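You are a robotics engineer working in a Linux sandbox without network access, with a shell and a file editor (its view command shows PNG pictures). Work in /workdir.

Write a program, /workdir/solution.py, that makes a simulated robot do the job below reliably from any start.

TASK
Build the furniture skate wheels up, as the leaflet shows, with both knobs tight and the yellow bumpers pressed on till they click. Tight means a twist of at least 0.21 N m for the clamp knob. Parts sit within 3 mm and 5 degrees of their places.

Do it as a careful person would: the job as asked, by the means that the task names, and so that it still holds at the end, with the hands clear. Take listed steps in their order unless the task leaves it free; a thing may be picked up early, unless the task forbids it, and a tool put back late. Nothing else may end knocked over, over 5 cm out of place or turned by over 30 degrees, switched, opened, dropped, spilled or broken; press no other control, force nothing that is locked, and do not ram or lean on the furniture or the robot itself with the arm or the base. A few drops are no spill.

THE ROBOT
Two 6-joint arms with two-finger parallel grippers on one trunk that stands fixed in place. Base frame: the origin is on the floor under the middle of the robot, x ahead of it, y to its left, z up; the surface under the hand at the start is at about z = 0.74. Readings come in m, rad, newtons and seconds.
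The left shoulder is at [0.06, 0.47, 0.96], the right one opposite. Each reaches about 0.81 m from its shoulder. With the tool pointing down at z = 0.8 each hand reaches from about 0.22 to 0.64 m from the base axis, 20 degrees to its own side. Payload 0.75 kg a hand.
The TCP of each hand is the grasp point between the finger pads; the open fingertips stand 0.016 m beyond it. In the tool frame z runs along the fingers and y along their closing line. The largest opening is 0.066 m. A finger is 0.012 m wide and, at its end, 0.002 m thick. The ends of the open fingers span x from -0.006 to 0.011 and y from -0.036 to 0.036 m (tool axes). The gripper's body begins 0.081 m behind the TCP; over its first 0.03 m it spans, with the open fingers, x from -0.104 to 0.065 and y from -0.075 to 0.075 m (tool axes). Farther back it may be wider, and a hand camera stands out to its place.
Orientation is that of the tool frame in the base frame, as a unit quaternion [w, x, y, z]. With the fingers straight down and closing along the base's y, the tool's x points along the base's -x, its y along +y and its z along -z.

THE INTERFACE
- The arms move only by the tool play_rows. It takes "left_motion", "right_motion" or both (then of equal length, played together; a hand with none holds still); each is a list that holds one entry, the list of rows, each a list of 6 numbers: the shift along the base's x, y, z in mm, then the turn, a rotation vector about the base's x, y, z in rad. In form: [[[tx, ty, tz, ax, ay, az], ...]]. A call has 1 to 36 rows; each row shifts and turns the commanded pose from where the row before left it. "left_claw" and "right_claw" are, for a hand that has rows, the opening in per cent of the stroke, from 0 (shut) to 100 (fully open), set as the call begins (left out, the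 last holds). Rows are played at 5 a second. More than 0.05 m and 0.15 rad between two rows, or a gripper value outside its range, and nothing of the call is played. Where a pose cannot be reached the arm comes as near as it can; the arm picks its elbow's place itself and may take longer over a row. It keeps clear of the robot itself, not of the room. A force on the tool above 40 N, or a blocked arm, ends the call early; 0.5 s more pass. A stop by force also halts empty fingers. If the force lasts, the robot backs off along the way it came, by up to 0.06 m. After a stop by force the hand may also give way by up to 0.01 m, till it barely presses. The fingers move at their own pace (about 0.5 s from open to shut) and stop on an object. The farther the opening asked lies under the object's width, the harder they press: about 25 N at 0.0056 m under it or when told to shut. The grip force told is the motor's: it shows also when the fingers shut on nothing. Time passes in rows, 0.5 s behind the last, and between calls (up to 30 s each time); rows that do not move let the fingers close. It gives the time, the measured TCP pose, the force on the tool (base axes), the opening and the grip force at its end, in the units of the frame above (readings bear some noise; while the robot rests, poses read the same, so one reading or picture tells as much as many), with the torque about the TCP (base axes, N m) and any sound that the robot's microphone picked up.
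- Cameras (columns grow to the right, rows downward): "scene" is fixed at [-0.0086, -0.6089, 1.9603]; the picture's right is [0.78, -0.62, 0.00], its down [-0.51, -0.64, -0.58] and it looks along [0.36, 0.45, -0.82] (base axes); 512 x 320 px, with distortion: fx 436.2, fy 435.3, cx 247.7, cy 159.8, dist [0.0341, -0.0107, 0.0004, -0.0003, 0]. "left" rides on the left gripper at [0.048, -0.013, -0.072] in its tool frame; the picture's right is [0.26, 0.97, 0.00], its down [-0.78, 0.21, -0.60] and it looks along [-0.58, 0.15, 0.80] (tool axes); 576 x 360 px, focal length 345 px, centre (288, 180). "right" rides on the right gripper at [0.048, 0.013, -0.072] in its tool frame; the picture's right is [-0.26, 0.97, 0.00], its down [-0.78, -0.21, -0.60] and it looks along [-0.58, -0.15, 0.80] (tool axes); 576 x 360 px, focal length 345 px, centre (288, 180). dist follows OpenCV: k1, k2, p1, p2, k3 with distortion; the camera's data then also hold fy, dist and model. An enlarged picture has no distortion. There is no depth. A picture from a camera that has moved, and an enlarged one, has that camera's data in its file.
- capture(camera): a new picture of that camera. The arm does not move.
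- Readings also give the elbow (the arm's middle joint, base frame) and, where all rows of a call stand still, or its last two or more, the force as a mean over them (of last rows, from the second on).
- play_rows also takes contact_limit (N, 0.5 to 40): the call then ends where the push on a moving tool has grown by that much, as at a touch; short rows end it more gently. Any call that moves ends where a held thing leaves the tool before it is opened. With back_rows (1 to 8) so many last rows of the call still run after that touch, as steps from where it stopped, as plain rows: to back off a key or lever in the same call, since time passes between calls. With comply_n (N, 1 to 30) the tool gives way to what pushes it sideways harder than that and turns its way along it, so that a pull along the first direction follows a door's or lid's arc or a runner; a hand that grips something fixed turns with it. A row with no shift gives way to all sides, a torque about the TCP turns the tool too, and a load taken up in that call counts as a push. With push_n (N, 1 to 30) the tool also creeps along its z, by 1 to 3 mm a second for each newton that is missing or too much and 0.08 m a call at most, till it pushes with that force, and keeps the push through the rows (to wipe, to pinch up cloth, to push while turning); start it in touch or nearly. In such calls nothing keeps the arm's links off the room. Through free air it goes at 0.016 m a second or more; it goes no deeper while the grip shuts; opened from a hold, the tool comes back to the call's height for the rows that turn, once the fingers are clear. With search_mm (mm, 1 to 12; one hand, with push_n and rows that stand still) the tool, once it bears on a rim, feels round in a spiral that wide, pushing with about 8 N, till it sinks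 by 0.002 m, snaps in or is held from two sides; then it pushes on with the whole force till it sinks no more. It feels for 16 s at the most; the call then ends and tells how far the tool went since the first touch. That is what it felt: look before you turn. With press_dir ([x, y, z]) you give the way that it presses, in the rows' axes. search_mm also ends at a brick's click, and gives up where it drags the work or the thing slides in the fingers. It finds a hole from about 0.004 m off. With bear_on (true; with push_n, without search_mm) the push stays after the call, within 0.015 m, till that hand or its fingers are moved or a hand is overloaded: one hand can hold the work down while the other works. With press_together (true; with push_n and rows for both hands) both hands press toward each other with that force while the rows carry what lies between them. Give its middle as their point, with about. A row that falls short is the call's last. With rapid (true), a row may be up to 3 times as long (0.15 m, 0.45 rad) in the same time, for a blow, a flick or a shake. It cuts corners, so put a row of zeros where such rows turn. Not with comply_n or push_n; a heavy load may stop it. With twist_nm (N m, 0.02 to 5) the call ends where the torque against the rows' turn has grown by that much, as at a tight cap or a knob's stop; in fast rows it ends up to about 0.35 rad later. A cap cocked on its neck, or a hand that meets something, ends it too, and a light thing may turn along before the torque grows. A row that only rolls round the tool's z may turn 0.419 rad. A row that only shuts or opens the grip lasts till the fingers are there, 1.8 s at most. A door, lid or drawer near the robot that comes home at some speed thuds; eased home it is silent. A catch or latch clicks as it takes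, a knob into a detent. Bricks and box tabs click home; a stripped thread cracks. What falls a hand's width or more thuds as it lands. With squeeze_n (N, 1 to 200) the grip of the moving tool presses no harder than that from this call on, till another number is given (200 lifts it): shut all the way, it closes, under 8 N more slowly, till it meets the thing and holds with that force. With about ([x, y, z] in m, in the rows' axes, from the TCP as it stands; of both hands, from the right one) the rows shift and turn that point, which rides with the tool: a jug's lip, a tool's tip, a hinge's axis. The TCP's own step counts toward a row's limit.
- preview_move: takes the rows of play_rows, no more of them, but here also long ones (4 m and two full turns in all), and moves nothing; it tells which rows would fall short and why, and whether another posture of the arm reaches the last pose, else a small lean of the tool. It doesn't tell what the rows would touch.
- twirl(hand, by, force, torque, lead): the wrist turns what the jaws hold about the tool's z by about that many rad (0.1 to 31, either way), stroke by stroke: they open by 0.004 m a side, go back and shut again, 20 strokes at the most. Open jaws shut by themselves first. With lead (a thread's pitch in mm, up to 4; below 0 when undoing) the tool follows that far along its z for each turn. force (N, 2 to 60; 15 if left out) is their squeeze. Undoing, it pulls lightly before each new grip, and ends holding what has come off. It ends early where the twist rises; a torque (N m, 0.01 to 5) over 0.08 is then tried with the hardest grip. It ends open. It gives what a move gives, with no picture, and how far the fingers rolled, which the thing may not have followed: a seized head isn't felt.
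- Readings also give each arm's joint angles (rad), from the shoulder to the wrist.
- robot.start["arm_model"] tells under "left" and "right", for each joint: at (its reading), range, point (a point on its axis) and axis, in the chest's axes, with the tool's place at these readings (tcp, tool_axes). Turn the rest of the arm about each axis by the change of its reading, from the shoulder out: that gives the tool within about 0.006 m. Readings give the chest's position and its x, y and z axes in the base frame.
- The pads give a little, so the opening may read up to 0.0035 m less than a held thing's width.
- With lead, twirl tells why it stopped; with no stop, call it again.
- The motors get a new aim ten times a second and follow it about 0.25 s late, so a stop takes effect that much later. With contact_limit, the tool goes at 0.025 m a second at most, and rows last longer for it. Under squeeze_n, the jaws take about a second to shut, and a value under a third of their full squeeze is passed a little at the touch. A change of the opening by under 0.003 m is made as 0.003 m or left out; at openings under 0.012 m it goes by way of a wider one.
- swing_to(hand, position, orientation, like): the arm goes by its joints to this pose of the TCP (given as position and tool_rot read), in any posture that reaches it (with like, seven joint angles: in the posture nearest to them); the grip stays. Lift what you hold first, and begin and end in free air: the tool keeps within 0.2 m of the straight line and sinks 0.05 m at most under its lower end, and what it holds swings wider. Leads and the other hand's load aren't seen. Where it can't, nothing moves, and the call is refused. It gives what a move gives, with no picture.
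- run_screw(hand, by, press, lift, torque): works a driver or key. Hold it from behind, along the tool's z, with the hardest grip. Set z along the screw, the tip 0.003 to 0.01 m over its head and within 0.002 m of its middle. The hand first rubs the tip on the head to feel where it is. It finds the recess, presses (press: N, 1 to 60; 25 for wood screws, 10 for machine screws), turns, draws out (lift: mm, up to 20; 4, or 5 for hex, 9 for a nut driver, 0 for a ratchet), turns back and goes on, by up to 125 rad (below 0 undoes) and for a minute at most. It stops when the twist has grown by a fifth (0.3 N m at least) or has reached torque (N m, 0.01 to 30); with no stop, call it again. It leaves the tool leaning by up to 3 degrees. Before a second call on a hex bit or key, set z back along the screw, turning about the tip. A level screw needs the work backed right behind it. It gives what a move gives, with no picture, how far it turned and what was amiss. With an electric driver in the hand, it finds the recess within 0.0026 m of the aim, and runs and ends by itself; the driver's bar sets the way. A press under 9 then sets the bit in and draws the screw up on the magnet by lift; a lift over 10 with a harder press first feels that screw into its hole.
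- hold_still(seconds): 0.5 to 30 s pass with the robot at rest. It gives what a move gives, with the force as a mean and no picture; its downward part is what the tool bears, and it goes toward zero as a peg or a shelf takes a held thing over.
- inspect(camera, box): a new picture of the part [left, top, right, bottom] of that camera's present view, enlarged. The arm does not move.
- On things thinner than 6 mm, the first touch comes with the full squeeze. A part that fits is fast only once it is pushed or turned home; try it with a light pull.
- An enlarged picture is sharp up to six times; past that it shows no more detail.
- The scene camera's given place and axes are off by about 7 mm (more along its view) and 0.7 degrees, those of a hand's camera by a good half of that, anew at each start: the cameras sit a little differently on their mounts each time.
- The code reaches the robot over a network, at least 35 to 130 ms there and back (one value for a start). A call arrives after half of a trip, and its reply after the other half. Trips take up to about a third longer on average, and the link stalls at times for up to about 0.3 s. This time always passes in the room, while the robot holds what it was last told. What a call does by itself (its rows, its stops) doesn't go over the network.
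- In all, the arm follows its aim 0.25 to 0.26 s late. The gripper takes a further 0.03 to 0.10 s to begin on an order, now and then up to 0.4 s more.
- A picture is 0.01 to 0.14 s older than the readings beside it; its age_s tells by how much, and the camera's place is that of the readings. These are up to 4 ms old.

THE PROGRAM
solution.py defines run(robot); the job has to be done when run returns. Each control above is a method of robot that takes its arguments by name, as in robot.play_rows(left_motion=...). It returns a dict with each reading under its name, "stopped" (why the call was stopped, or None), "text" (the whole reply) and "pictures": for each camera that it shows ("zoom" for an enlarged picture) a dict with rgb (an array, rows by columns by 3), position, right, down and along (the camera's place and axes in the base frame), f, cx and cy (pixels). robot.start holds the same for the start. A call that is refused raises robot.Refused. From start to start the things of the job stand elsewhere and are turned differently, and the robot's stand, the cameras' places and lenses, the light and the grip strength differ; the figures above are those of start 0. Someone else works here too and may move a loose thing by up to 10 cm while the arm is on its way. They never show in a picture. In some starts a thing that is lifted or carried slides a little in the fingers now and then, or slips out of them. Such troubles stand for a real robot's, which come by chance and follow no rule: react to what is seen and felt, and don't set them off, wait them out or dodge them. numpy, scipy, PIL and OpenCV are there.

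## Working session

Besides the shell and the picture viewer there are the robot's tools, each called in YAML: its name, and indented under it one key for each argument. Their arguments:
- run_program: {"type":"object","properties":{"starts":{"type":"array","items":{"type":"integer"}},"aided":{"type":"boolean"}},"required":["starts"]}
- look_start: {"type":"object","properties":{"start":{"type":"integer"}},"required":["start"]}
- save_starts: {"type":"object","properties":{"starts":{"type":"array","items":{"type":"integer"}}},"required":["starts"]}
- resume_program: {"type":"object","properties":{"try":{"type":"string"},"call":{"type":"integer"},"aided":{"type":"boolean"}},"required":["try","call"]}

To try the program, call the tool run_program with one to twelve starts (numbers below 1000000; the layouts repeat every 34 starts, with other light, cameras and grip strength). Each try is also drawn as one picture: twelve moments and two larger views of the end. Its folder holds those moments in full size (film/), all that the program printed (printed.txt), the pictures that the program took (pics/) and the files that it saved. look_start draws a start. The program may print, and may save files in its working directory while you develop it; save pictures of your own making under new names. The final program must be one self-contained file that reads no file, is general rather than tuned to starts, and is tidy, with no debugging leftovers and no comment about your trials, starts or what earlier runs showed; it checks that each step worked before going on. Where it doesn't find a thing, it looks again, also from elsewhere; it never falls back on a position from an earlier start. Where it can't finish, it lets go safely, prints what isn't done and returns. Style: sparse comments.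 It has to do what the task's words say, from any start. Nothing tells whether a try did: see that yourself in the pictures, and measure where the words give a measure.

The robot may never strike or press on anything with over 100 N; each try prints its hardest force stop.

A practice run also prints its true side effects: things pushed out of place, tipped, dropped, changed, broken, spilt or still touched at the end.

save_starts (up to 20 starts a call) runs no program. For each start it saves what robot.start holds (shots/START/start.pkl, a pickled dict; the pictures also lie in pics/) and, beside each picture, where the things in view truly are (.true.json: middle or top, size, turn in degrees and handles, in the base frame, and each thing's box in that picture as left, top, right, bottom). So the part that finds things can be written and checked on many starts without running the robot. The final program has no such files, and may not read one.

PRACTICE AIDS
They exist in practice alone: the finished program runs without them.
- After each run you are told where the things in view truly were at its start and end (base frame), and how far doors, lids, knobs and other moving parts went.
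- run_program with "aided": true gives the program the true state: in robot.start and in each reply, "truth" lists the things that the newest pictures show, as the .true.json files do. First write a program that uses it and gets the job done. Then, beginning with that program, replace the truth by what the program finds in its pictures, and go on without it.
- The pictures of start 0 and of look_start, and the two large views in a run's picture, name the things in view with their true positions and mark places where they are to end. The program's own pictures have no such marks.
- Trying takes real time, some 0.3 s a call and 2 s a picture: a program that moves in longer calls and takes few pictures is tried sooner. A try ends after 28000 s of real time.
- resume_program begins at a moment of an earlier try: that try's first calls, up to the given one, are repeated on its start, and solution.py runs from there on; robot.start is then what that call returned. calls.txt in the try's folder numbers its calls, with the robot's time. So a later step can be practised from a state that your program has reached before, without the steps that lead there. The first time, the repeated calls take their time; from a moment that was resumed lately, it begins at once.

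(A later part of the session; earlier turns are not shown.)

run_program:
  starts: [52,54,56,58,59,62,64,65,66,67]

```text
start 52: the program ran to its end; ended at 1575 s after 1009 calls; force stops 0; side effects: none; picture: runs/021_start52/film.png
truly, at the start (base frame, m): castor middle [0.52, 0.165, 0.775], turned -90.0 degrees; castor middle [0.641, 0.366, 0.775], turned -67.0 degrees; castor middle [0.665, -0.414, 0.775], turned 77.0 degrees; castor middle [0.568, -0.312, 0.775], turned 6.0 degrees; keeper bar middle [0.62, 0.178, 0.76], turned -149.0 degrees; keeper bar middle [0.513, -0.493, 0.76], turned -178.0 degrees; corner bumper middle [0.497, 0.36, 0.764], turned -119.0 degrees; corner bumper middle [0.36, 0.247, 0.75], turned 1.0 degrees; corner bumper middle [0.43, -0.295, 0.764], turned 90.0 degrees; corner bumper middle [0.48, -0.397, 0.764], turned -52.0 degrees; clamp knob middle [0.675, 0.263, 0.767], turned -37.0 degrees; clamp knob middle [0.592, -0.38, 0.767], turned 11.0 degrees; castor wheel middle [0.52, 0.165, 0.788], turned to -0.0 degrees (shut 0.0, open 360.0); castor wheel middle [0.568, -0.312, 0.788], turned to -0.0 degrees (shut 0.0, open 360.0); skate deck middle [0.535, -0.07, 0.777], turned -90.0 degrees; skate job board middle [0.535, -0.07, 0.752], turned -90.0 degrees
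truly, at the end (base frame, m): castor middle [0.471, 0.016, 0.804], turned -90.0 degrees; castor middle [0.598, 0.016, 0.804], turned -90.0 degrees; castor middle [0.598, -0.153, 0.799], turned 90.0 degrees; castor middle [0.471, -0.153, 0.799], turned 90.0 degrees; keeper bar middle [0.534, 0.017, 0.792], turned -91.0 degrees; keeper bar middle [0.534, -0.152, 0.786], turned -90.0 degrees; corner bumper middle [0.497, 0.36, 0.764], turned -119.0 degrees; corner bumper middle [0.36, 0.247, 0.75], turned 1.0 degrees; corner bumper middle [0.43, -0.295, 0.764], turned 90.0 degrees; corner bumper middle [0.48, -0.397, 0.764], turned -52.0 degrees; clamp knob middle [0.534, 0.017, 0.811], turned -133.0 degrees; clamp knob middle [0.534, -0.153, 0.805], turned 0.0 degrees; orange t-shirt middle [0.521, -0.671, 0.772], its own corners (two of the hem, then the upper outer ends) [[0.436, -0.685, 0.742], [0.513, -0.667, 0.741], [0.569, -0.769, 0.741], [0.464, -0.597, 0.741]], the middle of its top edge [0.611, -0.699, 0.742], 20% lying open; towel middle [0.522, 0.586, 0.761], its own corners [[0.486, 0.559, 0.743], [0.572, 0.481, 0.743], [0.551, 0.742, 0.745], [0.388, 0.587, 0.744]], 30% lying open
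truly, parts that move: castor wheel turns from 0 (shut) to 360 (open) degrees: -0 at the start, -0 to -0 on the way, 0 at the end; castor wheel turns from 0 (shut) to 360 (open) degrees: -0 at the start, -0.4 to -0 on the way, -0.4 at the end; castor wheel turns from 0 (shut) to 360 (open) degrees: -0 at the start, -51.7 to -0 on the way, -51.7 at the end; castor wheel turns from 0 (shut) to 360 (open) degrees: 0 at the start, 0 to 0 on the way, 0 at the end; castor wheel turns from 0 (shut) to 360 (open) degrees: -0 at the start, -0 to -0 on the way, -0 at the end; castor wheel turns from 0 (shut) to 360 (open) degrees: -0.5 at the start, -0.5 to -0.5 on the way, -0.5 at the end; castor wheel turns from 0 (shut) to 360 (open) degrees: -0.7 at the start, -0.7 to -0.7 on the way, -0.7 at the end; castor wheel turns from 0 (shut) to 360 (open) degrees: -0.7 at the start, -0.7 to -0.7 on the way, -0.7 at the end
clamp knob: it is tight, but not down on its bar
clamp knob: it is tight, but not down on its bar
clamp knob: it is tight, but not down on its bar
clamp knob: it is tight, but not down on its bar
Stopped: a clamp knob could not be fitted.
Not fitted: 1 x clamp knob, 4 x bumper.
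calls 1010 pics 135 time 1575 cpu 85

start 54: the program ran to its end; ended at 1272 s after 771 calls; force stops 1, the hardest at 40 N; side effects: none; picture: runs/021_start54/film.png
truly, at the start (base frame, m): castor middle [0.504, 0.223, 0.775], turned -129.0 degrees; castor middle [0.661, 0.364, 0.775], turned -178.0 degrees; castor middle [0.52, -0.255, 0.775], turned -90.0 degrees; castor middle [0.667, -0.373, 0.775], turned -31.0 degrees; keeper bar middle [0.607, 0.226, 0.76], turned 109.0 degrees; keeper bar middle [0.612, -0.267, 0.76], turned -116.0 degrees; corner bumper middle [0.483, 0.399, 0.764], turned 56.0 degrees; corner bumper middle [0.345, 0.311, 0.75], turned -18.0 degrees; corner bumper middle [0.453, -0.241, 0.764], turned 122.0 degrees; corner bumper middle [0.334, -0.302, 0.75], turned 166.0 degrees; clamp knob middle [0.55, 0.355, 0.767], turned -5.0 degrees; clamp knob middle [0.566, -0.346, 0.767], turned 125.0 degrees; castor wheel middle [0.504, 0.223, 0.788], turned to 0.0 degrees (shut 0.0, open 360.0); castor wheel middle [0.52, -0.255, 0.788], turned to 0.0 degrees (shut 0.0, open 360.0); skate deck middle [0.535, -0.02, 0.777], turned -90.0 degrees; skate job board middle [0.535, -0.02, 0.752], turned -90.0 degrees
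truly, at the end (base frame, m): castor middle [0.6, 0.065, 0.796], turned -90.0 degrees; castor middle [0.472, 0.065, 0.796], turned 90.0 degrees; castor middle [0.6, -0.104, 0.796], turned -90.0 degrees; castor middle [0.472, -0.104, 0.796], turned 90.0 degrees; keeper bar middle [0.536, 0.066, 0.784], turned 89.0 degrees; keeper bar middle [0.536, -0.104, 0.784], turned -91.0 degrees; corner bumper middle [0.449, 0.118, 0.785], turned 10.0 degrees; corner bumper middle [0.623, 0.118, 0.785], turned 12.0 degrees; corner bumper middle [0.623, -0.156, 0.785], turned 123.0 degrees; corner bumper middle [0.449, -0.156, 0.785], turned 163.0 degrees; clamp knob middle [0.536, 0.066, 0.803], turned -86.0 degrees; clamp knob middle [0.536, -0.104, 0.803], turned 99.0 degrees; orange t-shirt middle [0.521, -0.621, 0.772], its own corners (two of the hem, then the upper outer ends) [[0.436, -0.635, 0.742], [0.513, -0.617, 0.741], [0.569, -0.719, 0.741], [0.464, -0.547, 0.741]], the middle of its top edge [0.611, -0.649, 0.742], 20% lying open; towel middle [0.522, 0.636, 0.761], its own corners [[0.486, 0.609, 0.743], [0.572, 0.531, 0.743], [0.551, 0.792, 0.745], [0.388, 0.637, 0.744]], 30% lying open
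truly, parts that move: castor wheel turns from 0 (shut) to 360 (open) degrees: 0 at the start, 0 to 0.1 on the way, 0.1 at the end; castor wheel turns from 0 (shut) to 360 (open) degrees: 0 at the start, 0 to 0 on the way, -0 at the end; castor wheel turns from 0 (shut) to 360 (open) degrees: 0 at the start, 0 to 0 on the way, 0 at the end; castor wheel turns from 0 (shut) to 360 (open) degrees: -0 at the start, -0.1 to -0 on the way, -0.1 at the end; castor wheel turns from 0 (shut) to 360 (open) degrees: 28.8 at the start, 28.8 to 28.8 on the way, 28.8 at the end; castor wheel turns from 0 (shut) to 360 (open) degrees: 40 at the start, 40 to 40.4 on the way, 40.4 at the end; castor wheel turns from 0 (shut) to 360 (open) degrees: -0 at the start, -0 to 21.3 on the way, 21.3 at the end; castor wheel turns from 0 (shut) to 360 (open) degrees: 40.5 at the start, 40.5 to 40.5 on the way, 40.5 at the end
castor: it lies otherwise than it seemed
castor: it is no longer where it was
The skate is built.
calls 772 pics 115 time 1272 cpu 56

start 56: the program ran to its end; ended at 1364 s after 844 calls; force stops 1, the hardest at 40 N; side effects: none; picture: runs/021_start56/film.png
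truly, at the start (base frame, m): castor middle [0.551, 0.264, 0.775], turned 163.0 degrees; castor middle [0.715, 0.36, 0.775], turned -94.0 degrees; castor middle [0.57, -0.205, 0.775], turned -90.0 degrees; castor middle [0.68, -0.205, 0.775], turned -90.0 degrees; keeper bar middle [0.554, 0.463, 0.76], turned 92.0 degrees; keeper bar middle [0.619, -0.333, 0.76], turned -62.0 degrees; corner bumper middle [0.48, 0.255, 0.764], turned 90.0 degrees; corner bumper middle [0.409, 0.348, 0.75], turned 176.0 degrees; corner bumper middle [0.452, -0.206, 0.764], turned -153.0 degrees; corner bumper middle [0.467, -0.334, 0.764], turned -146.0 degrees; clamp knob middle [0.692, 0.425, 0.767], turned 168.0 degrees; clamp knob middle [0.701, -0.271, 0.767], turned 5.0 degrees; castor wheel middle [0.57, -0.205, 0.788], turned to 0.0 degrees (shut 0.0, open 360.0); castor wheel middle [0.551, 0.264, 0.788], turned to -0.0 degrees (shut 0.0, open 360.0); skate deck middle [0.585, 0.03, 0.777], turned -90.0 degrees; skate job board middle [0.585, 0.03, 0.752], turned -90.0 degrees
truly, at the end (base frame, m): castor middle [0.523, 0.116, 0.796], turned 90.0 degrees; castor middle [0.65, 0.115, 0.796], turned -90.0 degrees; castor middle [0.522, -0.054, 0.796], turned -91.0 degrees; castor middle [0.65, -0.054, 0.796], turned -90.0 degrees; keeper bar middle [0.587, 0.116, 0.784], turned -91.0 degrees; keeper bar middle [0.586, -0.054, 0.784], turned -91.0 degrees; corner bumper middle [0.673, 0.168, 0.785], turned 122.0 degrees; corner bumper middle [0.499, 0.168, 0.785], turned -136.0 degrees; corner bumper middle [0.499, -0.106, 0.785], turned -140.0 degrees; corner bumper middle [0.673, -0.106, 0.785], turned 122.0 degrees; clamp knob middle [0.586, 0.116, 0.803], turned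 84.0 degrees; clamp knob middle [0.586, -0.054, 0.803], turned -19.0 degrees; orange t-shirt middle [0.571, -0.571, 0.772], its own corners (two of the hem, then the upper outer ends) [[0.486, -0.585, 0.742], [0.563, -0.567, 0.741], [0.619, -0.669, 0.741], [0.514, -0.497, 0.741]], the middle of its top edge [0.661, -0.599, 0.742], 20% lying open; towel middle [0.572, 0.686, 0.761], its own corners [[0.536, 0.659, 0.743], [0.622, 0.581, 0.743], [0.601, 0.842, 0.745], [0.438, 0.687, 0.744]], 30% lying open
truly, parts that move: castor wheel turns from 0 (shut) to 360 (open) degrees: 0 at the start, -0.4 to 0 on the way, -0.4 at the end; castor wheel turns from 0 (shut) to 360 (open) degrees: -0 at the start, -0 to -0 on the way, -0 at the end; castor wheel turns from 0 (shut) to 360 (open) degrees: 0 at the start, 0 to 0 on the way, 0 at the end; castor wheel turns from 0 (shut) to 360 (open) degrees: -0 at the start, -0.9 to -0 on the way, -0.9 at the end; castor wheel turns from 0 (shut) to 360 (open) degrees: 0 at the start, -0.3 to 0 on the way, -0.3 at the end; castor wheel turns from 0 (shut) to 360 (open) degrees: 0 at the start, 0 to 0 on the way, 0 at the end; castor wheel turns from 0 (shut) to 360 (open) degrees: -17.2 at the start, -17.2 to -17.2 on the way, -17.2 at the end; castor wheel turns from 0 (shut) to 360 (open) degrees: -17.2 at the start, -17.2 to -17.2 on the way, -17.2 at the end
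clamp knob: stopped in row 4 (right hand): the force on the tool passed its limit at 40 N (the readings are from after the stop); the commanded pose is now the measured one
The skate is built.
calls 845 pics 71 time 1364 cpu 35

start 58: the program ran to its end; ended at 1050 s after 628 calls; force stops 0; side effects: none; picture: runs/021_start58/film.png
truly, at the start (base frame, m): castor middle [0.52, 0.165, 0.775], turned -90.0 degrees; castor middle [0.5, 0.382, 0.773], turned 137.0 degrees; castor middle [0.563, -0.345, 0.775], turned 176.0 degrees; castor middle [0.684, -0.334, 0.775], turned -45.0 degrees; keeper bar middle [0.622, 0.246, 0.76], turned -49.0 degrees; keeper bar middle [0.579, -0.418, 0.76], turned 106.0 degrees; corner bumper middle [0.339, 0.166, 0.75], turned -111.0 degrees; corner bumper middle [0.404, 0.191, 0.764], turned -129.0 degrees; corner bumper middle [0.418, -0.319, 0.764], turned 38.0 degrees; corner bumper middle [0.483, -0.405, 0.764], turned 159.0 degrees; clamp knob middle [0.621, 0.326, 0.767], turned -128.0 degrees; clamp knob middle [0.594, -0.486, 0.767], turned -169.0 degrees; castor wheel middle [0.563, -0.345, 0.788], turned to 0.0 degrees (shut 0.0, open 360.0); castor wheel middle [0.52, 0.165, 0.788], turned to -0.0 degrees (shut 0.0, open 360.0); skate deck middle [0.535, -0.07, 0.777], turned -90.0 degrees; skate job board middle [0.535, -0.07, 0.752], turned -90.0 degrees
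truly, at the end (base frame, m): castor middle [0.473, 0.015, 0.796], turned -90.0 degrees; castor middle [0.6, 0.015, 0.796], turned 90.0 degrees; castor middle [0.601, -0.155, 0.796], turned -90.0 degrees; castor middle [0.473, -0.154, 0.796], turned 90.0 degrees; keeper bar middle [0.536, 0.015, 0.784], turned -91.0 degrees; keeper bar middle [0.537, -0.155, 0.784], turned -91.0 degrees; corner bumper middle [0.45, 0.067, 0.785], turned -127.0 degrees; corner bumper middle [0.624, 0.067, 0.785], turned -68.0 degrees; corner bumper middle [0.45, -0.207, 0.785], turned 49.0 degrees; corner bumper middle [0.624, -0.207, 0.785], turned 172.0 degrees; clamp knob middle [0.537, 0.015, 0.803], turned 151.0 degrees; clamp knob middle [0.537, -0.155, 0.803], turned 177.0 degrees; towel middle [0.522, 0.586, 0.761], its own corners [[0.486, 0.559, 0.743], [0.572, 0.481, 0.743], [0.551, 0.742, 0.745], [0.388, 0.587, 0.744]], 30% lying open; orange t-shirt middle [0.521, -0.671, 0.772], its own corners (two of the hem, then the upper outer ends) [[0.436, -0.685, 0.742], [0.513, -0.667, 0.741], [0.569, -0.769, 0.741], [0.464, -0.597, 0.741]], the middle of its top edge [0.611, -0.699, 0.742], 20% lying open
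truly, parts that move: castor wheel turns from 0 (shut) to 360 (open) degrees: 0 at the start, 0 to 0 on the way, 0 at the end; castor wheel turns from 0 (shut) to 360 (open) degrees: -0 at the start, -0 to -0 on the way, 0 at the end; castor wheel turns from 0 (shut) to 360 (open) degrees: -8.6 at the start, -8.6 to -8.6 on the way, -8.6 at the end; castor wheel turns from 0 (shut) to 360 (open) degrees: -0 at the start, -0.1 to -0 on the way, -0.1 at the end; castor wheel turns from 0 (shut) to 360 (open) degrees: 0.7 at the start, 0.7 to 0.7 on the way, 0.7 at the end; castor wheel turns from 0 (shut) to 360 (open) degrees: -8.6 at the start, -8.6 to -8.3 on the way, -8.3 at the end; castor wheel turns from 0 (shut) to 360 (open) degrees: 0.8 at the start, 0.8 to 0.8 on the way, 0.8 at the end; castor wheel turns from 0 (shut) to 360 (open) degrees: 0.8 at the start, 0.8 to 0.8 on the way, 0.8 at the end
The skate is built.
calls 629 pics 69 time 1050 cpu 37

start 59: the program ran to its end; ended at 1129 s after 689 calls; force stops 7, the hardest at 40 N; side effects: none; picture: runs/021_start59/film.png
truly, at the start (base frame, m): castor middle [0.507, 0.227, 0.775], turned 142.0 degrees; castor middle [0.533, 0.349, 0.775], turned -169.0 degrees; castor middle [0.646, -0.342, 0.775], turned -50.0 degrees; castor middle [0.63, -0.255, 0.775], turned -90.0 degrees; keeper bar middle [0.629, 0.31, 0.76], turned 90.0 degrees; keeper bar middle [0.503, -0.396, 0.76], turned -154.0 degrees; corner bumper middle [0.43, 0.205, 0.764], turned 90.0 degrees; corner bumper middle [0.341, 0.236, 0.75], turned 137.0 degrees; corner bumper middle [0.39, -0.254, 0.764], turned -63.0 degrees; corner bumper middle [0.401, -0.335, 0.764], turned -148.0 degrees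; clamp knob middle [0.655, 0.368, 0.767], turned 15.0 degrees; clamp knob middle [0.588, -0.419, 0.767], turned -42.0 degrees; castor wheel middle [0.507, 0.227, 0.788], turned to -0.0 degrees (shut 0.0, open 360.0); skate deck middle [0.535, -0.02, 0.777], turned -90.0 degrees; castor wheel middle [0.63, -0.255, 0.788], turned to 0.0 degrees (shut 0.0, open 360.0); skate job board middle [0.535, -0.02, 0.752], turned -90.0 degrees
truly, at the end (base frame, m): castor middle [0.599, 0.066, 0.796], turned 90.0 degrees; castor middle [0.471, 0.067, 0.796], turned 90.0 degrees; castor middle [0.471, -0.103, 0.796], turned 90.0 degrees; castor middle [0.599, -0.104, 0.796], turned -90.0 degrees; keeper bar middle [0.536, 0.066, 0.784], turned 89.0 degrees; keeper bar middle [0.535, -0.103, 0.784], turned -91.0 degrees; corner bumper middle [0.622, 0.118, 0.785], turned 107.0 degrees; corner bumper middle [0.448, 0.118, 0.785], turned 120.0 degrees; corner bumper middle [0.622, -0.156, 0.785], turned -80.0 degrees; corner bumper middle [0.448, -0.156, 0.785], turned -118.0 degrees; clamp knob middle [0.535, 0.066, 0.803], turned -70.0 degrees; clamp knob middle [0.535, -0.104, 0.803], turned -53.0 degrees; orange t-shirt middle [0.521, -0.621, 0.772], its own corners (two of the hem, then the upper outer ends) [[0.436, -0.635, 0.742], [0.513, -0.617, 0.741], [0.569, -0.719, 0.741], [0.464, -0.547, 0.741]], the middle of its top edge [0.611, -0.649, 0.742], 20% lying open
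truly, parts that move: castor wheel turns from 0 (shut) to 360 (open) degrees: -0 at the start, -0 to -0 on the way, -0 at the end; castor wheel turns from 0 (shut) to 360 (open) degrees: 0 at the start, 0 to 0 on the way, 0 at the end; castor wheel turns from 0 (shut) to 360 (open) degrees: -0 at the start, -0 to -0 on the way, -0 at the end; castor wheel turns from 0 (shut) to 360 (open) degrees: 0 at the start, -0.4 to 0 on the way, -0.4 at the end; castor wheel turns from 0 (shut) to 360 (open) degrees: 0.1 at the start, 0.1 to 0.1 on the way, 0.1 at the end; castor wheel turns from 0 (shut) to 360 (open) degrees: -0.1 at the start, -0.1 to -0.1 on the way, -0.1 at the end; castor wheel turns from 0 (shut) to 360 (open) degrees: 0 at the start, -0.4 to 0.9 on the way, -0.4 at the end; castor wheel turns from 0 (shut) to 360 (open) degrees: -0.2 at the start, -0.2 to -0.2 on the way, -0.2 at the end
The skate is built.
calls 690 pics 75 time 1129 cpu 36

start 62: the program ran to its end; ended at 1419 s after 930 calls; force stops 1, the hardest at 40 N; side effects: none; picture: runs/021_start62/film.png
truly, at the start (base frame, m): castor middle [0.565, 0.331, 0.775], turned -44.0 degrees; castor middle [0.685, 0.425, 0.775], turned 179.0 degrees; castor middle [0.57, -0.205, 0.775], turned -90.0 degrees; castor middle [0.708, -0.219, 0.775], turned 32.0 degrees; keeper bar middle [0.687, 0.32, 0.76], turned -100.0 degrees; keeper bar middle [0.561, -0.351, 0.76], turned 158.0 degrees; corner bumper middle [0.534, 0.254, 0.764], turned 156.0 degrees; corner bumper middle [0.445, 0.379, 0.764], turned 131.0 degrees; corner bumper middle [0.497, -0.19, 0.764], turned -67.0 degrees; corner bumper middle [0.406, -0.254, 0.75], turned 45.0 degrees; clamp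 knob middle [0.556, 0.42, 0.767], turned 157.0 degrees; clamp knob middle [0.677, -0.408, 0.767], turned 133.0 degrees; castor wheel middle [0.57, -0.205, 0.788], turned to 0.0 degrees (shut 0.0, open 360.0); skate deck middle [0.585, 0.03, 0.777], turned -90.0 degrees; castor wheel middle [0.565, 0.331, 0.788], turned to -0.0 degrees (shut 0.0, open 360.0); skate job board middle [0.585, 0.03, 0.752], turned -90.0 degrees
truly, at the end (base frame, m): castor middle [0.523, 0.115, 0.796], turned 90.0 degrees; castor middle [0.651, -0.055, 0.796], turned -90.0 degrees; castor middle [0.523, -0.054, 0.796], turned 90.0 degrees; keeper bar middle [0.587, -0.055, 0.784], turned -90.0 degrees; corner bumper middle [0.499, 0.167, 0.785], turned 100.0 degrees; corner bumper middle [0.499, -0.107, 0.785], turned -11.0 degrees; clamp knob middle [0.586, -0.055, 0.803], turned 111.0 degrees; orange t-shirt middle [0.571, -0.571, 0.772], its own corners (two of the hem, then the upper outer ends) [[0.486, -0.585, 0.742], [0.563, -0.567, 0.741], [0.619, -0.669, 0.741], [0.514, -0.497, 0.741]], the middle of its top edge [0.661, -0.599, 0.742], 20% lying open; towel middle [0.572, 0.686, 0.761], its own corners [[0.536, 0.659, 0.743], [0.622, 0.581, 0.743], [0.601, 0.842, 0.745], [0.438, 0.687, 0.744]], 30% lying open
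truly, parts that move: castor wheel turns from 0 (shut) to 360 (open) degrees: 0 at the start, 0 to 0 on the way, 0 at the end; castor wheel turns from 0 (shut) to 360 (open) degrees: -0 at the start, -0 to 0.2 on the way, 0.2 at the end; castor wheel turns from 0 (shut) to 360 (open) degrees: 0 at the start, 0 to 0 on the way, 0 at the end; castor wheel turns from 0 (shut) to 360 (open) degrees: -0 at the start, -0 to 18.6 on the way, 18.6 at the end; castor wheel turns from 0 (shut) to 360 (open) degrees: -0 at the start, -0 to -0 on the way, -0 at the end; castor wheel turns from 0 (shut) to 360 (open) degrees: -0.9 at the start, -0.9 to -0.9 on the way, -0.9 at the end; castor wheel turns from 0 (shut) to 360 (open) degrees: -0.6 at the start, -0.6 to -0.6 on the way, -0.6 at the end; castor wheel turns from 0 (shut) to 360 (open) degrees: -16.8 at the start, -16.8 to -16.8 on the way, -16.8 at the end
keeper bar: it has shifted too far in the fingers
bumper: it lies otherwise than it seemed
The skate is built.
calls 931 pics 80 time 1419 cpu 41

start 64: the program ran to its end; ended at 1338 s after 823 calls; force stops 0; side effects: none; picture: runs/021_start64/film.png
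truly, at the start (base frame, m): castor middle [0.57, 0.265, 0.775], turned -90.0 degrees; castor middle [0.736, 0.315, 0.775], turned 92.0 degrees; castor middle [0.57, -0.205, 0.775], turned -90.0 degrees; castor middle [0.725, -0.288, 0.775], turned -80.0 degrees; keeper bar middle [0.723, 0.419, 0.76], turned -158.0 degrees; keeper bar middle [0.615, -0.295, 0.76], turned -90.0 degrees; corner bumper middle [0.492, 0.272, 0.764], turned 63.0 degrees; corner bumper middle [0.509, 0.379, 0.764], turned -179.0 degrees; corner bumper middle [0.419, -0.185, 0.758], turned 114.0 degrees; corner bumper middle [0.41, -0.284, 0.75], turned 156.0 degrees; clamp knob middle [0.6, 0.468, 0.767], turned -132.0 degrees; clamp knob middle [0.678, -0.36, 0.767], turned -146.0 degrees; castor wheel middle [0.57, 0.265, 0.788], turned to 0.0 degrees (shut 0.0, open 360.0); skate deck middle [0.585, 0.03, 0.777], turned -90.0 degrees; skate job board middle [0.585, 0.03, 0.752], turned -90.0 degrees; castor wheel middle [0.57, -0.205, 0.788], turned to 0.0 degrees (shut 0.0, open 360.0)
truly, at the end (base frame, m): castor middle [0.649, 0.115, 0.796], turned -90.0 degrees; castor middle [0.521, 0.115, 0.796], turned 90.0 degrees; castor middle [0.649, -0.055, 0.796], turned -90.0 degrees; castor middle [0.521, -0.055, 0.796], turned -90.0 degrees; keeper bar middle [0.585, 0.114, 0.784], turned -90.0 degrees; keeper bar middle [0.585, -0.056, 0.784], turned -90.0 degrees; corner bumper middle [0.672, 0.167, 0.785], turned 94.0 degrees; corner bumper middle [0.498, 0.167, 0.785], turned 151.0 degrees; corner bumper middle [0.672, -0.107, 0.785], turned -16.0 degrees; corner bumper middle [0.498, -0.107, 0.785], turned 98.0 degrees; clamp knob middle [0.585, 0.115, 0.803], turned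 128.0 degrees; clamp knob middle [0.585, -0.055, 0.803], turned -175.0 degrees; orange t-shirt middle [0.571, -0.571, 0.772], its own corners (two of the hem, then the upper outer ends) [[0.486, -0.585, 0.742], [0.563, -0.567, 0.741], [0.619, -0.669, 0.741], [0.514, -0.497, 0.741]], the middle of its top edge [0.661, -0.599, 0.742], 20% lying open; towel middle [0.572, 0.686, 0.761], its own corners [[0.536, 0.659, 0.743], [0.622, 0.581, 0.743], [0.601, 0.842, 0.745], [0.438, 0.687, 0.744]], 30% lying open
truly, parts that move: castor wheel turns from 0 (shut) to 360 (open) degrees: 0 at the start, 0 to 0 on the way, -0 at the end; castor wheel turns from 0 (shut) to 360 (open) degrees: 0 at the start, 0 to 0 on the way, 0 at the end; castor wheel turns from 0 (shut) to 360 (open) degrees: 0 at the start, 0 to 0 on the way, 0 at the end; castor wheel turns from 0 (shut) to 360 (open) degrees: 0 at the start, 0 to 0 on the way, -0 at the end; castor wheel turns from 0 (shut) to 360 (open) degrees: -0.9 at the start, -0.9 to -0.9 on the way, -0.9 at the end; castor wheel turns from 0 (shut) to 360 (open) degrees: -0.7 at the start, -0.7 to -0.7 on the way, -0.7 at the end; castor wheel turns from 0 (shut) to 360 (open) degrees: -15.9 at the start, -16.1 to 3.8 on the way, 3.8 at the end; castor wheel turns from 0 (shut) to 360 (open) degrees: -15.8 at the start, -15.8 to -15.8 on the way, -15.8 at the end
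The skate is built.
calls 824 pics 75 time 1338 cpu 37

start 65: the program ran to its end; ended at 2115 s after 1091 calls; force stops 0; side effects: none; picture: runs/021_start65/film.png
truly, at the start (base frame, m): castor middle [0.52, 0.215, 0.775], turned -90.0 degrees; castor middle [0.674, 0.262, 0.775], turned 3.0 degrees; castor middle [0.531, -0.27, 0.775], turned 177.0 degrees; castor middle [0.63, -0.255, 0.775], turned -90.0 degrees; keeper bar middle [0.515, 0.428, 0.758], turned 9.0 degrees; keeper bar middle [0.638, -0.368, 0.76], turned -131.0 degrees; corner bumper middle [0.422, 0.391, 0.764], turned 61.0 degrees; corner bumper middle [0.411, 0.228, 0.764], turned -111.0 degrees; corner bumper middle [0.43, -0.245, 0.764], turned 90.0 degrees; corner bumper middle [0.468, -0.386, 0.764], turned 163.0 degrees; clamp knob middle [0.594, 0.402, 0.767], turned -91.0 degrees; clamp knob middle [0.484, -0.473, 0.754], turned 13.0 degrees; castor wheel middle [0.531, -0.27, 0.788], turned to 0.0 degrees (shut 0.0, open 360.0); skate deck middle [0.535, -0.02, 0.777], turned -90.0 degrees; skate job board middle [0.535, -0.02, 0.752], turned -90.0 degrees; castor wheel middle [0.52, 0.215, 0.788], turned to 0.0 degrees (shut 0.0, open 360.0)
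truly, at the end (base frame, m): castor middle [0.6, 0.064, 0.796], turned -90.0 degrees; castor middle [0.471, 0.065, 0.796], turned -90.0 degrees; castor middle [0.471, -0.104, 0.796], turned -90.0 degrees; castor middle [0.599, -0.105, 0.796], turned -90.0 degrees; keeper bar middle [0.535, 0.065, 0.784], turned -90.0 degrees; keeper bar middle [0.535, -0.104, 0.784], turned -91.0 degrees; corner bumper middle [0.422, 0.391, 0.764], turned 61.0 degrees; corner bumper middle [0.411, 0.228, 0.764], turned -111.0 degrees; corner bumper middle [0.468, -0.386, 0.764], turned 163.0 degrees; clamp knob middle [0.535, -0.105, 0.803], turned 143.0 degrees; clamp knob middle [0.484, -0.473, 0.754], turned 14.0 degrees; castor wheel middle [0.471, -0.104, 0.809], turned to 1.6 degrees (shut 0.0, open 360.0); castor wheel middle [0.599, -0.105, 0.809], turned to -2.5 degrees (shut 0.0, open 360.0); skate deck middle [0.535, -0.02, 0.777], turned -90.0 degrees; skate job board middle [0.535, -0.02, 0.752], turned -90.0 degrees; castor wheel middle [0.471, 0.065, 0.809], turned to -3.7 degrees (shut 0.0, open 360.0)
truly, parts that move: castor wheel turns from 0 (shut) to 360 (open) degrees: 0 at the start, 0 to 0 on the way, 0 at the end; castor wheel turns from 0 (shut) to 360 (open) degrees: 0 at the start, 0 to 0 on the way, 0 at the end; castor wheel turns from 0 (shut) to 360 (open) degrees: 0 at the start, 0 to 0.1 on the way, 0.1 at the end; castor wheel turns from 0 (shut) to 360 (open) degrees: -0 at the start, -0 to 0.1 on the way, 0.1 at the end; castor wheel turns from 0 (shut) to 360 (open) degrees: 0.5 at the start, 0.5 to 0.5 on the way, 0.5 at the end; castor wheel turns from 0 (shut) to 360 (open) degrees: 0.5 at the start, 0.5 to 0.5 on the way, 0.5 at the end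; castor wheel turns from 0 (shut) to 360 (open) degrees: 0.5 at the start, 0.5 to 0.5 on the way, 0.5 at the end; castor wheel turns from 0 (shut) to 360 (open) degrees: 0.5 at the start, 0.5 to 0.5 on the way, 0.5 at the end
1864, in call
    if sum(l[0]=='capture' for l in s.log)>MAXPICS: raise RuntimeError('dev cap')
                                                    ^^^^^^^^^^^^^^^^^^^^^^^^^^^^^
RuntimeError: dev cap

calls 1092 pics 401 time 2115 cpu 265

start 66: the program ran to its end; ended at 1005 s after 555 calls; force stops 0; side effects: none; picture: runs/021_start66/film.png
truly, at the start (base frame, m): castor middle [0.529, 0.239, 0.775], turned -14.0 degrees; castor middle [0.707, 0.257, 0.772], turned 126.0 degrees; castor middle [0.573, -0.443, 0.775], turned -26.0 degrees; castor middle [0.667, -0.331, 0.775], turned 160.0 degrees; keeper bar middle [0.653, 0.362, 0.76], turned -47.0 degrees; keeper bar middle [0.643, -0.439, 0.76], turned -179.0 degrees; corner bumper middle [0.465, 0.411, 0.764], turned 150.0 degrees; corner bumper middle [0.441, 0.341, 0.764], turned -53.0 degrees; corner bumper middle [0.394, -0.248, 0.764], turned -75.0 degrees; corner bumper middle [0.346, -0.307, 0.75], turned -142.0 degrees; clamp knob middle [0.543, 0.369, 0.767], turned 106.0 degrees; clamp knob middle [0.5, -0.423, 0.767], turned -8.0 degrees; castor wheel middle [0.529, 0.239, 0.788], turned to 0.0 degrees (shut 0.0, open 360.0); skate deck middle [0.535, -0.02, 0.777], turned -90.0 degrees; skate job board middle [0.535, -0.02, 0.752], turned -90.0 degrees; castor wheel middle [0.71, 0.257, 0.784], turned to 3.9 degrees (shut 0.0, open 360.0)
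truly, at the end (base frame, m): castor middle [0.599, 0.066, 0.796], turned -90.0 degrees; castor middle [0.47, 0.065, 0.796], turned 90.0 degrees; castor middle [0.599, -0.105, 0.796], turned 90.0 degrees; castor middle [0.47, -0.104, 0.796], turned -90.0 degrees; keeper bar middle [0.535, 0.066, 0.784], turned -90.0 degrees; keeper bar middle [0.535, -0.104, 0.784], turned -90.0 degrees; corner bumper middle [0.448, 0.118, 0.785], turned 102.0 degrees; corner bumper middle [0.622, 0.118, 0.785], turned -52.0 degrees; corner bumper middle [0.621, -0.156, 0.785], turned -90.0 degrees; corner bumper middle [0.447, -0.156, 0.785], turned -114.0 degrees; clamp knob middle [0.535, 0.066, 0.803], turned 11.0 degrees; clamp knob middle [0.534, -0.104, 0.803], turned -16.0 degrees; orange t-shirt middle [0.521, -0.62, 0.772], its own corners (two of the hem, then the upper outer ends) [[0.436, -0.635, 0.742], [0.513, -0.617, 0.741], [0.569, -0.719, 0.741], [0.464, -0.547, 0.741]], the middle of its top edge [0.611, -0.648, 0.742], 20% lying open; towel middle [0.522, 0.636, 0.761], its own corners [[0.486, 0.609, 0.743], [0.571, 0.531, 0.743], [0.55, 0.793, 0.745], [0.388, 0.637, 0.744]], 30% lying open
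truly, parts that move: castor wheel turns from 0 (shut) to 360 (open) degrees: 0 at the start, 0 to 0 on the way, 0 at the end; castor wheel turns from 0 (shut) to 360 (open) degrees: 3.9 at the start, 2.8 to 3.9 on the way, 2.8 at the end; castor wheel turns from 0 (shut) to 360 (open) degrees: 0 at the start, -4.5 to 39.8 on the way, 39.8 at the end; castor wheel turns from 0 (shut) to 360 (open) degrees: 0 at the start, 0 to 0 on the way, 0 at the end; castor wheel turns from 0 (shut) to 360 (open) degrees: -0 at the start, -0 to -0 on the way, 0 at the end; castor wheel turns from 0 (shut) to 360 (open) degrees: -2.2 at the start, -2.2 to -2.2 on the way, -2.2 at the end; castor wheel turns from 0 (shut) to 360 (open) degrees: -2.4 at the start, -2.4 to -2.4 on the way, -2.4 at the end; castor wheel turns from 0 (shut) to 360 (open) degrees: -2 at the start, -2 to -2 on the way, -2 at the end
The skate is built.
calls 556 pics 72 time 1005 cpu 36

start 67: the program ran to its end; ended at 985 s after 546 calls; force stops 0; side effects: none; picture: runs/021_start67/film.png
truly, at the start (base frame, m): castor middle [0.52, 0.215, 0.775], turned -90.0 degrees; castor middle [0.704, 0.299, 0.772], turned 107.0 degrees; castor middle [0.52, -0.255, 0.775], turned -90.0 degrees; castor middle [0.661, -0.277, 0.775], turned -62.0 degrees; keeper bar middle [0.565, 0.305, 0.76], turned -90.0 degrees; keeper bar middle [0.506, -0.408, 0.76], turned 12.0 degrees; corner bumper middle [0.462, 0.39, 0.764], turned -107.0 degrees; corner bumper middle [0.346, 0.237, 0.75], turned 77.0 degrees; corner bumper middle [0.43, -0.245, 0.764], turned 90.0 degrees; corner bumper middle [0.435, -0.379, 0.764], turned 179.0 degrees; clamp knob middle [0.664, 0.378, 0.767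], turned 6.0 degrees; clamp knob middle [0.602, -0.451, 0.767], turned 128.0 degrees; castor wheel middle [0.52, -0.255, 0.788], turned to -0.0 degrees (shut 0.0, open 360.0); skate deck middle [0.535, -0.02, 0.777], turned -90.0 degrees; skate job board middle [0.535, -0.02, 0.752], turned -90.0 degrees; castor wheel middle [0.52, 0.215, 0.788], turned to -0.0 degrees (shut 0.0, open 360.0)
truly, at the end (base frame, m): castor middle [0.599, 0.066, 0.796], turned -90.0 degrees; castor middle [0.471, 0.066, 0.796], turned 89.0 degrees; castor middle [0.598, -0.105, 0.796], turned -90.0 degrees; castor middle [0.471, -0.105, 0.796], turned -90.0 degrees; keeper bar middle [0.534, 0.066, 0.784], turned -90.0 degrees; keeper bar middle [0.536, -0.104, 0.784], turned 90.0 degrees; corner bumper middle [0.448, 0.118, 0.785], turned -150.0 degrees; corner bumper middle [0.622, 0.117, 0.785], turned 99.0 degrees; corner bumper middle [0.622, -0.157, 0.785], turned 90.0 degrees; corner bumper middle [0.448, -0.156, 0.785], turned -152.0 degrees; clamp knob middle [0.535, 0.065, 0.803], turned -84.0 degrees; clamp knob middle [0.535, -0.105, 0.803], turned 122.0 degrees; orange t-shirt middle [0.521, -0.62, 0.772], its own corners (two of the hem, then the upper outer ends) [[0.436, -0.635, 0.742], [0.513, -0.617, 0.741], [0.569, -0.719, 0.741], [0.464, -0.547, 0.741]], the middle of its top edge [0.611, -0.648, 0.742], 20% lying open; towel middle [0.522, 0.636, 0.761], its own corners [[0.486, 0.609, 0.743], [0.571, 0.531, 0.743], [0.55, 0.793, 0.745], [0.388, 0.637, 0.744]], 30% lying open
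truly, parts that move: castor wheel turns from 0 (shut) to 360 (open) degrees: -0 at the start, -0 to -0 on the way, -0 at the end; castor wheel turns from 0 (shut) to 360 (open) degrees: -0 at the start, -0.5 to -0 on the way, -0.5 at the end; castor wheel turns from 0 (shut) to 360 (open) degrees: -0 at the start, -0 to -0 on the way, -0 at the end; castor wheel turns from 0 (shut) to 360 (open) degrees: 3.5 at the start, 3.2 to 3.5 on the way, 3.5 at the end; castor wheel turns from 0 (shut) to 360 (open) degrees: -0.4 at the start, -0.4 to -0.4 on the way, -0.4 at the end; castor wheel turns from 0 (shut) to 360 (open) degrees: -0.2 at the start, -0.2 to -0.2 on the way, -0.2 at the end; castor wheel turns from 0 (shut) to 360 (open) degrees: -1.4 at the start, -1.4 to -1.4 on the way, -1.4 at the end; castor wheel turns from 0 (shut) to 360 (open) degrees: -1.4 at the start, -1.4 to -1.4 on the way, -1.4 at the end
keeper bar: it is no longer where it was
The skate is built.
calls 547 pics 80 time 984 cpu 37
```

```bash
cd /workdir; python3 sumry.py 021 | cut -c1-260 | awk '!s[substr($0,index($0," "))]++' | head -120
```

```text
== 021_start52
19 ca+- R 25/25 .90 .92 H .89 H
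81 ca-+ L 25/25 <castor: it lies otherwise than it seemed>
84 ca-+ L 35/35 <castor: it is no longer where it was>
201 ke++ L 30/30 .93 .92 H .92 H
230 ke+- R 15/15 .88 .91 H .92 .88 H
266 cl+- R 15/15 z-22 .94 .97 H z22 z22 sweep180/0s4 z20s4 z18s4 z15s t0.51 z15
385 cl++ L 30/30 z-22 .86 .91 H z24 z22 sweep60/25s12 z20s12 z17s12 z14s t0.51 z20 <mp knob: it is tight, but not down on its bar> z24 sweep60/25s t0.56 z21 <mp knob: it is tight, but not down on its bar> z23 sweep60/25s t0.53 z22 <mp knob: it is tight, but no
== 021_start54
21 ca+- R 30/30 <castor: it lies otherwise than it seemed>
24 ca+- R 25/32 <castor: it is no longer where it was>
198 ke++ L 25/25 .95 .95 H .97 H
246 cl+- R 20/20 z-22 .85 .90 H z22 z22 sweep120/5s6 z20s6 z18s6 z16s t0.50 z14
412 cl++ L 20/20 z-22 .90 .92 H .89 H z23 z22 sweep120/20s6 z20s5 {530 3   the force on the tool passed its limit a []}s z18 t0.03s5 z15s t0.52 z15
653 bu++ L 30/30 .00 .00 H .83 .89 H .98 H p18!
744 bu-- R 15/15 .98 .96 H p18! <The skate is built.>
== 021_start56
128 ke+- R 30/30 .95 .93 H .97 .96 H .96 H
169 cl+- R 31/30 z-22 .96 .96 H .96 H z24 z24 sweep40/25s18 z21s18 z18s18 z15s3 t0.54 {531 ['right hand out of reach : row 2 (row 2: joint 2 at its en} z14
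532 cl++ L 25/25 {533 4   the force on the tool passed its limit  []} <); the commanded pose is now the measured one>
534 cl++ L 25/25 z-22 .90 .92 H z24 z23 sweep60/20s12 z20s12 z17s12 z15s t0.50 z15
819 bu-- R 15/15 .99 .97 H p18! <The skate is built.>
== 021_start58
107 ke++ L 30/30 .85 .85 H .85 H
158 cl+- R 15/15 z-24 .97 .94 H z23 z23 sweep180/0s4 z20s4 z18s4 z15s t0.52 z15
272 cl++ L 30/30 z-24 .94 .94 H z24 z22 sweep60/25s12 z20s12 z17s12 z14 t0.18ss t0.56 z15
601 bu-- R 15/15 .93 .97 H p18! <The skate is built.>
== 021_start59
106 ke++ L 25/25 .95 .93 H .95 H .93 .95 H
171 cl+- R 20/20 z-22 .92 .96 H .94 .96 H .96 .94 H z23 z22 sweep120/5s6 z20s6 z18s3 {326 5   the force on the tool passed its limit  []}s t0.03 {336 1   the force on the tool passed its limit  []} t-0.04s z16s3 t0.16 {376 1   the force on the tool passed its 
440 cl++ L 20/20 z-22 .91 .95 H z24 z23 sweep120/25s6 z20s6 z17s6 z15s t0.52 z15
664 bu-- R 15/15 .99 .99 H p18! <The skate is built.>
== 021_start62
101 ke++ L 30/30 .81 <er bar: it has shifted too far in the fingers> .92
142 ke+- R 30/30 .84 .88 H .87 .86 H .86 .84 H
188 cl+- R 30/30 z-22 .96 .96 H z24 z22 sweep40/25s18 z19s18 z17s18 z15s3 t0.49 z14
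528 cl++ L 25/25 z-23 .98 .95 H z24 z23 sweep60/15s12 z20s12 z18s12 z15s t0.55 z16
852 bu+- R 40/40 .95 .95 H .94 .91 H p24 {884 3   the force on the tool passed its limit  []} p24!
902 bu-- R 15/15 <bumper: it lies otherwise than it seemed>
905 bu-- R 16/15 .96 .96 H p18! <The skate is built.>
== 021_start64
41 ca-- R 40/40 .80 .83 H .78 .80 H
143 ke+- R 30/30 .82 .84 H .84 H
169 cl+- R 30/30 z-22 .94 .92 H .92 H z23 z22 sweep40/25s18 z20s18 z17s18 z16ss t0.49 z15
496 cl++ L 25/25 z-22 .91 .97 H z24 z23 sweep60/15s12 z20s12 z18s12 z15s t0.55 z15
781 bu-- R 15/15 .97 .92 H .97 .97 H .99 H p18! <The skate is built.>
== 021_start65
160 cl+- L 19/20 STAGE z-22 .86 z-36
178 cl+- R 17/15 z-35 .85 .83 H z23 z22 sweep120/5s6 z20s6 z18s6 z15ss t0.52 z15 <Traceback (most recent call last):> <RuntimeError: dev cap>
== 021_start66
107 ke++ L 25/25 .00 .96 H .96 H
159 cl+- R 20/20 z-22 .96 .93 H .91 .92 H z24 z22 sweep120/10s6 z20s6 z17s6 z15 t0.57 z15
298 cl++ L 20/20 z-21 .92 .88 H z23 z23 sweep120/20s6 z20s6 z17s6 z15s t0.56 {451 ["left hand out of reach : row 1 (row 1: the arm can't take} z15
453 bu++ L 30/30 .98 .97 H .98 H p18!
528 bu-- R 15/15 .97 .86 H p18! <The skate is built.>
== 021_start67
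118 ke++ L 25/25 .96 .93 H .92 .92 H
153 ke+- R 20/20 <keeper bar: it is no longer where it was>
187 cl+- R 20/20 z-21 .84 .82 H z23 z23 sweep120/10s6 z20s6 z18s6 z14s t0.50 z15
306 cl++ L 25/25 z-21 .87 .94 H z23 z23 sweep120/25s6 z20s6 z17s6 z15s t0.52 z15
482 bu+- R 25/25 .98 .98 H .94 .97 H p24!
520 bu-- R 15/15 .00 .87 H p18! <The skate is built.>
```

```bash
cd /workdir && n=$(grep -n "z *14\.\|sweep left" runs/021_start52/trace.txt | head -0); awk '/PLAN clamp knob \[0.0 85/{p=1} p' runs/021_start52/trace.txt | grep -A34 -m1 "twist miss" | cut -c1-170;  awk '/PLAN clamp knob \[0.0 85/{p=1} p' runs/021_start52/trace.txt | grep -B6 -m1 "twist miss" | cut -c1-170
```

```text
617 1088.8   twist miss [1.0 0.3 4.8 -0.5 -0.5 -1.4] F [15.6, -19.3, -5.9] M [0.68, 0.17, 0.32] w 30.2 tq 0.17
618 1089.5   twist miss [1.1 0.4 4.7 -0.4 -0.3 -2.0] F [15.4, -20.1, -5.8] M [0.73, 0.11, 0.31] w 30.2 tq 0.15
619 1090.4   twist miss [1.1 0.3 4.6 -0.3 -0.8 -1.5] F [7.7, -10.0, -9.1] M [0.72, 0.09, 0.34] w 30.2 tq 0.19
620 1091.2   twist miss [0.9 0.3 4.7 -0.1 -0.7 -2.1] F [15.9, -18.5, -6.9] M [0.69, 0.04, 0.37] w 30.2 tq 0.22
621 1092.0   twist miss [0.8 0.2 5.0 -0.1 -0.9 -2.3] F [17.3, -18.6, -6.9] M [0.63, 0.01, 0.35] w 30.2 tq 0.22
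622 1092.8   twist miss [0.6 0.3 5.1 0.2 -1.0 -2.6] F [17.9, -18.2, -7.4] M [0.5, 0.22, 0.34] w 30.2 tq 0.26
623 1093.8   twist miss [0.4 0.3 5.1 0.3 -1.1 -2.3] F [15.2, -16.4, -6.9] M [0.58, 0.17, 0.38] w 30.2 tq 0.28
624 1094.6   twist miss [0.5 0.5 5.1 0.3 -1.3 -2.2] F [14.3, -14.7, -8.7] M [0.59, 0.04, 0.34] w 30.2 tq 0.23
625 1095.4   twist miss [0.3 0.7 5.0 0.4 -1.4 -3.0] F [17.6, -16.0, -7.8] M [0.51, 0.12, 0.37] w 30.2 tq 0.29
626 1096.2   twist miss [0.1 1.0 5.1 0.7 -1.3 -2.6] F [18.9, -19.8, -9.5] M [0.45, 0.2, 0.36] w 30.2 tq 0.31
627 1096.9   twist miss [-0.3 1.4 5.1 0.9 -1.0 -2.8] F [17.5, -17.2, -12.7] M [0.09, -0.15, 0.29] w 30.0 tq 0.24
628 1097.7   twist miss [0.6 0.8 4.9 0.6 -1.2 -1.9] F [2.3, -1.8, -14.1] M [-0.22, -0.25, 0.15] w 29.7 tq 0.13
629 1098.5   twist miss [1.2 0.2 4.7 0.7 -1.3 -2.3] F [0.3, -0.4, -14.3] M [-0.15, -0.23, 0.26] w 29.5 tq 0.23
630 1099.2   twist miss [-1.2 1.7 -6.4 0.8 -1.0 -2.1] F [-19.3, 16.1, -10.4] M [0.12, -0.37, 0.32] w 29.5 tq 0.23
631 1100.0   twist miss [-1.4 1.0 -4.3 1.5 -1.0 -2.6] F [4.4, -3.1, 3.7] M [0.19, -0.33, 0.46] w 29.5 tq 0.36
632 1100.8   twist miss [-1.3 1.1 -4.5 1.5 -1.3 -3.3] F [-17.8, 14.9, -2.4] M [0.1, -0.33, 0.5] w 29.5 tq 0.41
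633 1101.6   twist miss [-1.5 1.2 -4.6 1.7 -1.4 -3.1] F [-20.3, 16.2, -1.7] M [0.06, -0.42, 0.55] w 29.5 tq 0.44
634 1102.3   twist miss [-1.4 1.1 -4.6 1.6 -1.6 -4.1] F [-20.1, 15.9, -3.3] M [-0.03, -0.29, 0.59] w 29.5 tq 0.51
637 1104.9 look left share 0.49 n 260 x [-0.0 -0.9 3.6 0.5 -0.1 -0.2] sd [0.4 0.2 0.3 0.1 0.1 0.1]
637 1104.9   refit clamp knob sc 0.88 n 36 shown 0.58 at [0.9 85.3 19.6] yaw 10 lean 0.5 x [0.8 0.2 5.2 0.2 -0.4 10.2]
clamp knob: it is tight, but not down on its bar
640 1110.1 look left share 0.33 n 145 x [1.1 -0.4 4.2 0.0 1.0 -0.1] sd [0.4 0.4 0.3 0.1 0.1 0.1]
640 1110.1   refit clamp knob sc 0.78 n 55 shown 0.93 at [0.9 84.0 23.9] yaw 10 lean 0.6 x [0.8 -1.2 4.2 0.6 -0.1 -9.9]
641 1112.6   sweep left 60 24.99999999999999
642 1113.6   eased miss [1.7 -1.0 1.7 0.1 0.1 0.3] F [-12.6, 14.6, 1.3] M [0.19, 0.08, 0.01] w 45.5 tq -0.03
644 1118.5   stroke miss [-0.8 -1.1 2.2 0.2 -2.0 -0.9] F [-18.7, 15.2, 0.3] M [0.02, -0.38, 0.32] w 30.4 tq 0.24
648 1123.8   eased miss [-0.3 0.9 -0.0 0.3 0.2 -0.4] F [3.1, -3.7, 3.0] M [0.17, 0.29, 0.11] w 46.4 tq 0.08
650 1125.5   twist miss [-0.4 0.3 1.7 0.6 -0.8 -1.8] F [12.2, -17.3, -0.3] M [0.62, 0.06, 0.53] w 30.0 tq 0.38
651 1126.3   twist miss [-0.5 0.3 1.9 1.0 -0.9 -2.0] F [18.9, -21.9, -3.1] M [0.65, 0.11, 0.63] w 30.1 tq 0.48
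652 1127.2   twist miss [-0.5 0.2 1.9 1.1 -0.8 -2.6] F [20.5, -24.0, -5.3] M [0.57, 0.07, 0.7] w 30.2 tq 0.56
655 1129.8 look left share 0.50 n 190 x [1.6 0.5 1.7 -0.2 0.7 -0.2] sd [0.4 0.2 0.3 0.1 0.2 0.1]
655 1129.8   refit clamp knob sc 0.84 n 71 shown 0.99 at [-0.0 84.1 21.2] yaw 4 lean 1.3 x [-0.3 -1.2 -2.7 0.9 -1.0 4.5]
clamp knob: it is tight, but not down on its bar
658 1133.5 look left share 0.33 n 132 x [1.1 1.2 2.7 -0.4 0.8 -0.7] sd [0.4 0.3 0.3 0.1 0.1 0.1]
658 1133.5   refit clamp knob sc 0.75 n 55 shown 0.94 at [0.6 84.2 23.0] yaw 4 lean 0.8 x [0.5 -1.0 1.8 0.6 -0.4 4.0]
607 1077.3 look left share 0.85 n 230 x [0.1 0.7 -0.3 -0.3 -0.2 -0.5] sd [0.3 0.1 0.1 0.1 0.1 0.1]
607 1077.3   refit clamp knob sc 0.59 n 64 shown 1.00 at [-0.2 84.6 14.5] yaw 4 lean 0.7 x [-0.3 -0.3 -2.6 -0.6 -0.5 4.5]
608 1078.6   eased miss [-1.2 -0.0 -1.0 0.4 0.4 -0.1] F [-14.3, 17.3, 2.5] M [-0.16, 0.01, -0.02] w 45.8 tq 0.02
610 ! stopped in row 3 (left hand): the torque grew by the amount asked; the []
610 1081.7   stroke miss [-0.1 1.9 -1.1 0.2 -0.3 -46.5] F [-13.5, 14.7, -3.1] M [-0.28, -0.13, -0.14] w 29.9 tq -0.09
615 1086.8   eased miss [0.6 -0.9 4.5 -0.7 -0.1 -1.7] F [-15.6, 17.3, 1.7] M [0.12, 0.05, 0.05] w 45.9 tq 0.02
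617 1088.8   twist miss [1.0 0.3 4.8 -0.5 -0.5 -1.4] F [15.6, -19.3, -5.9] M [0.68, 0.17, 0.32] w 30.2 tq 0.17
```

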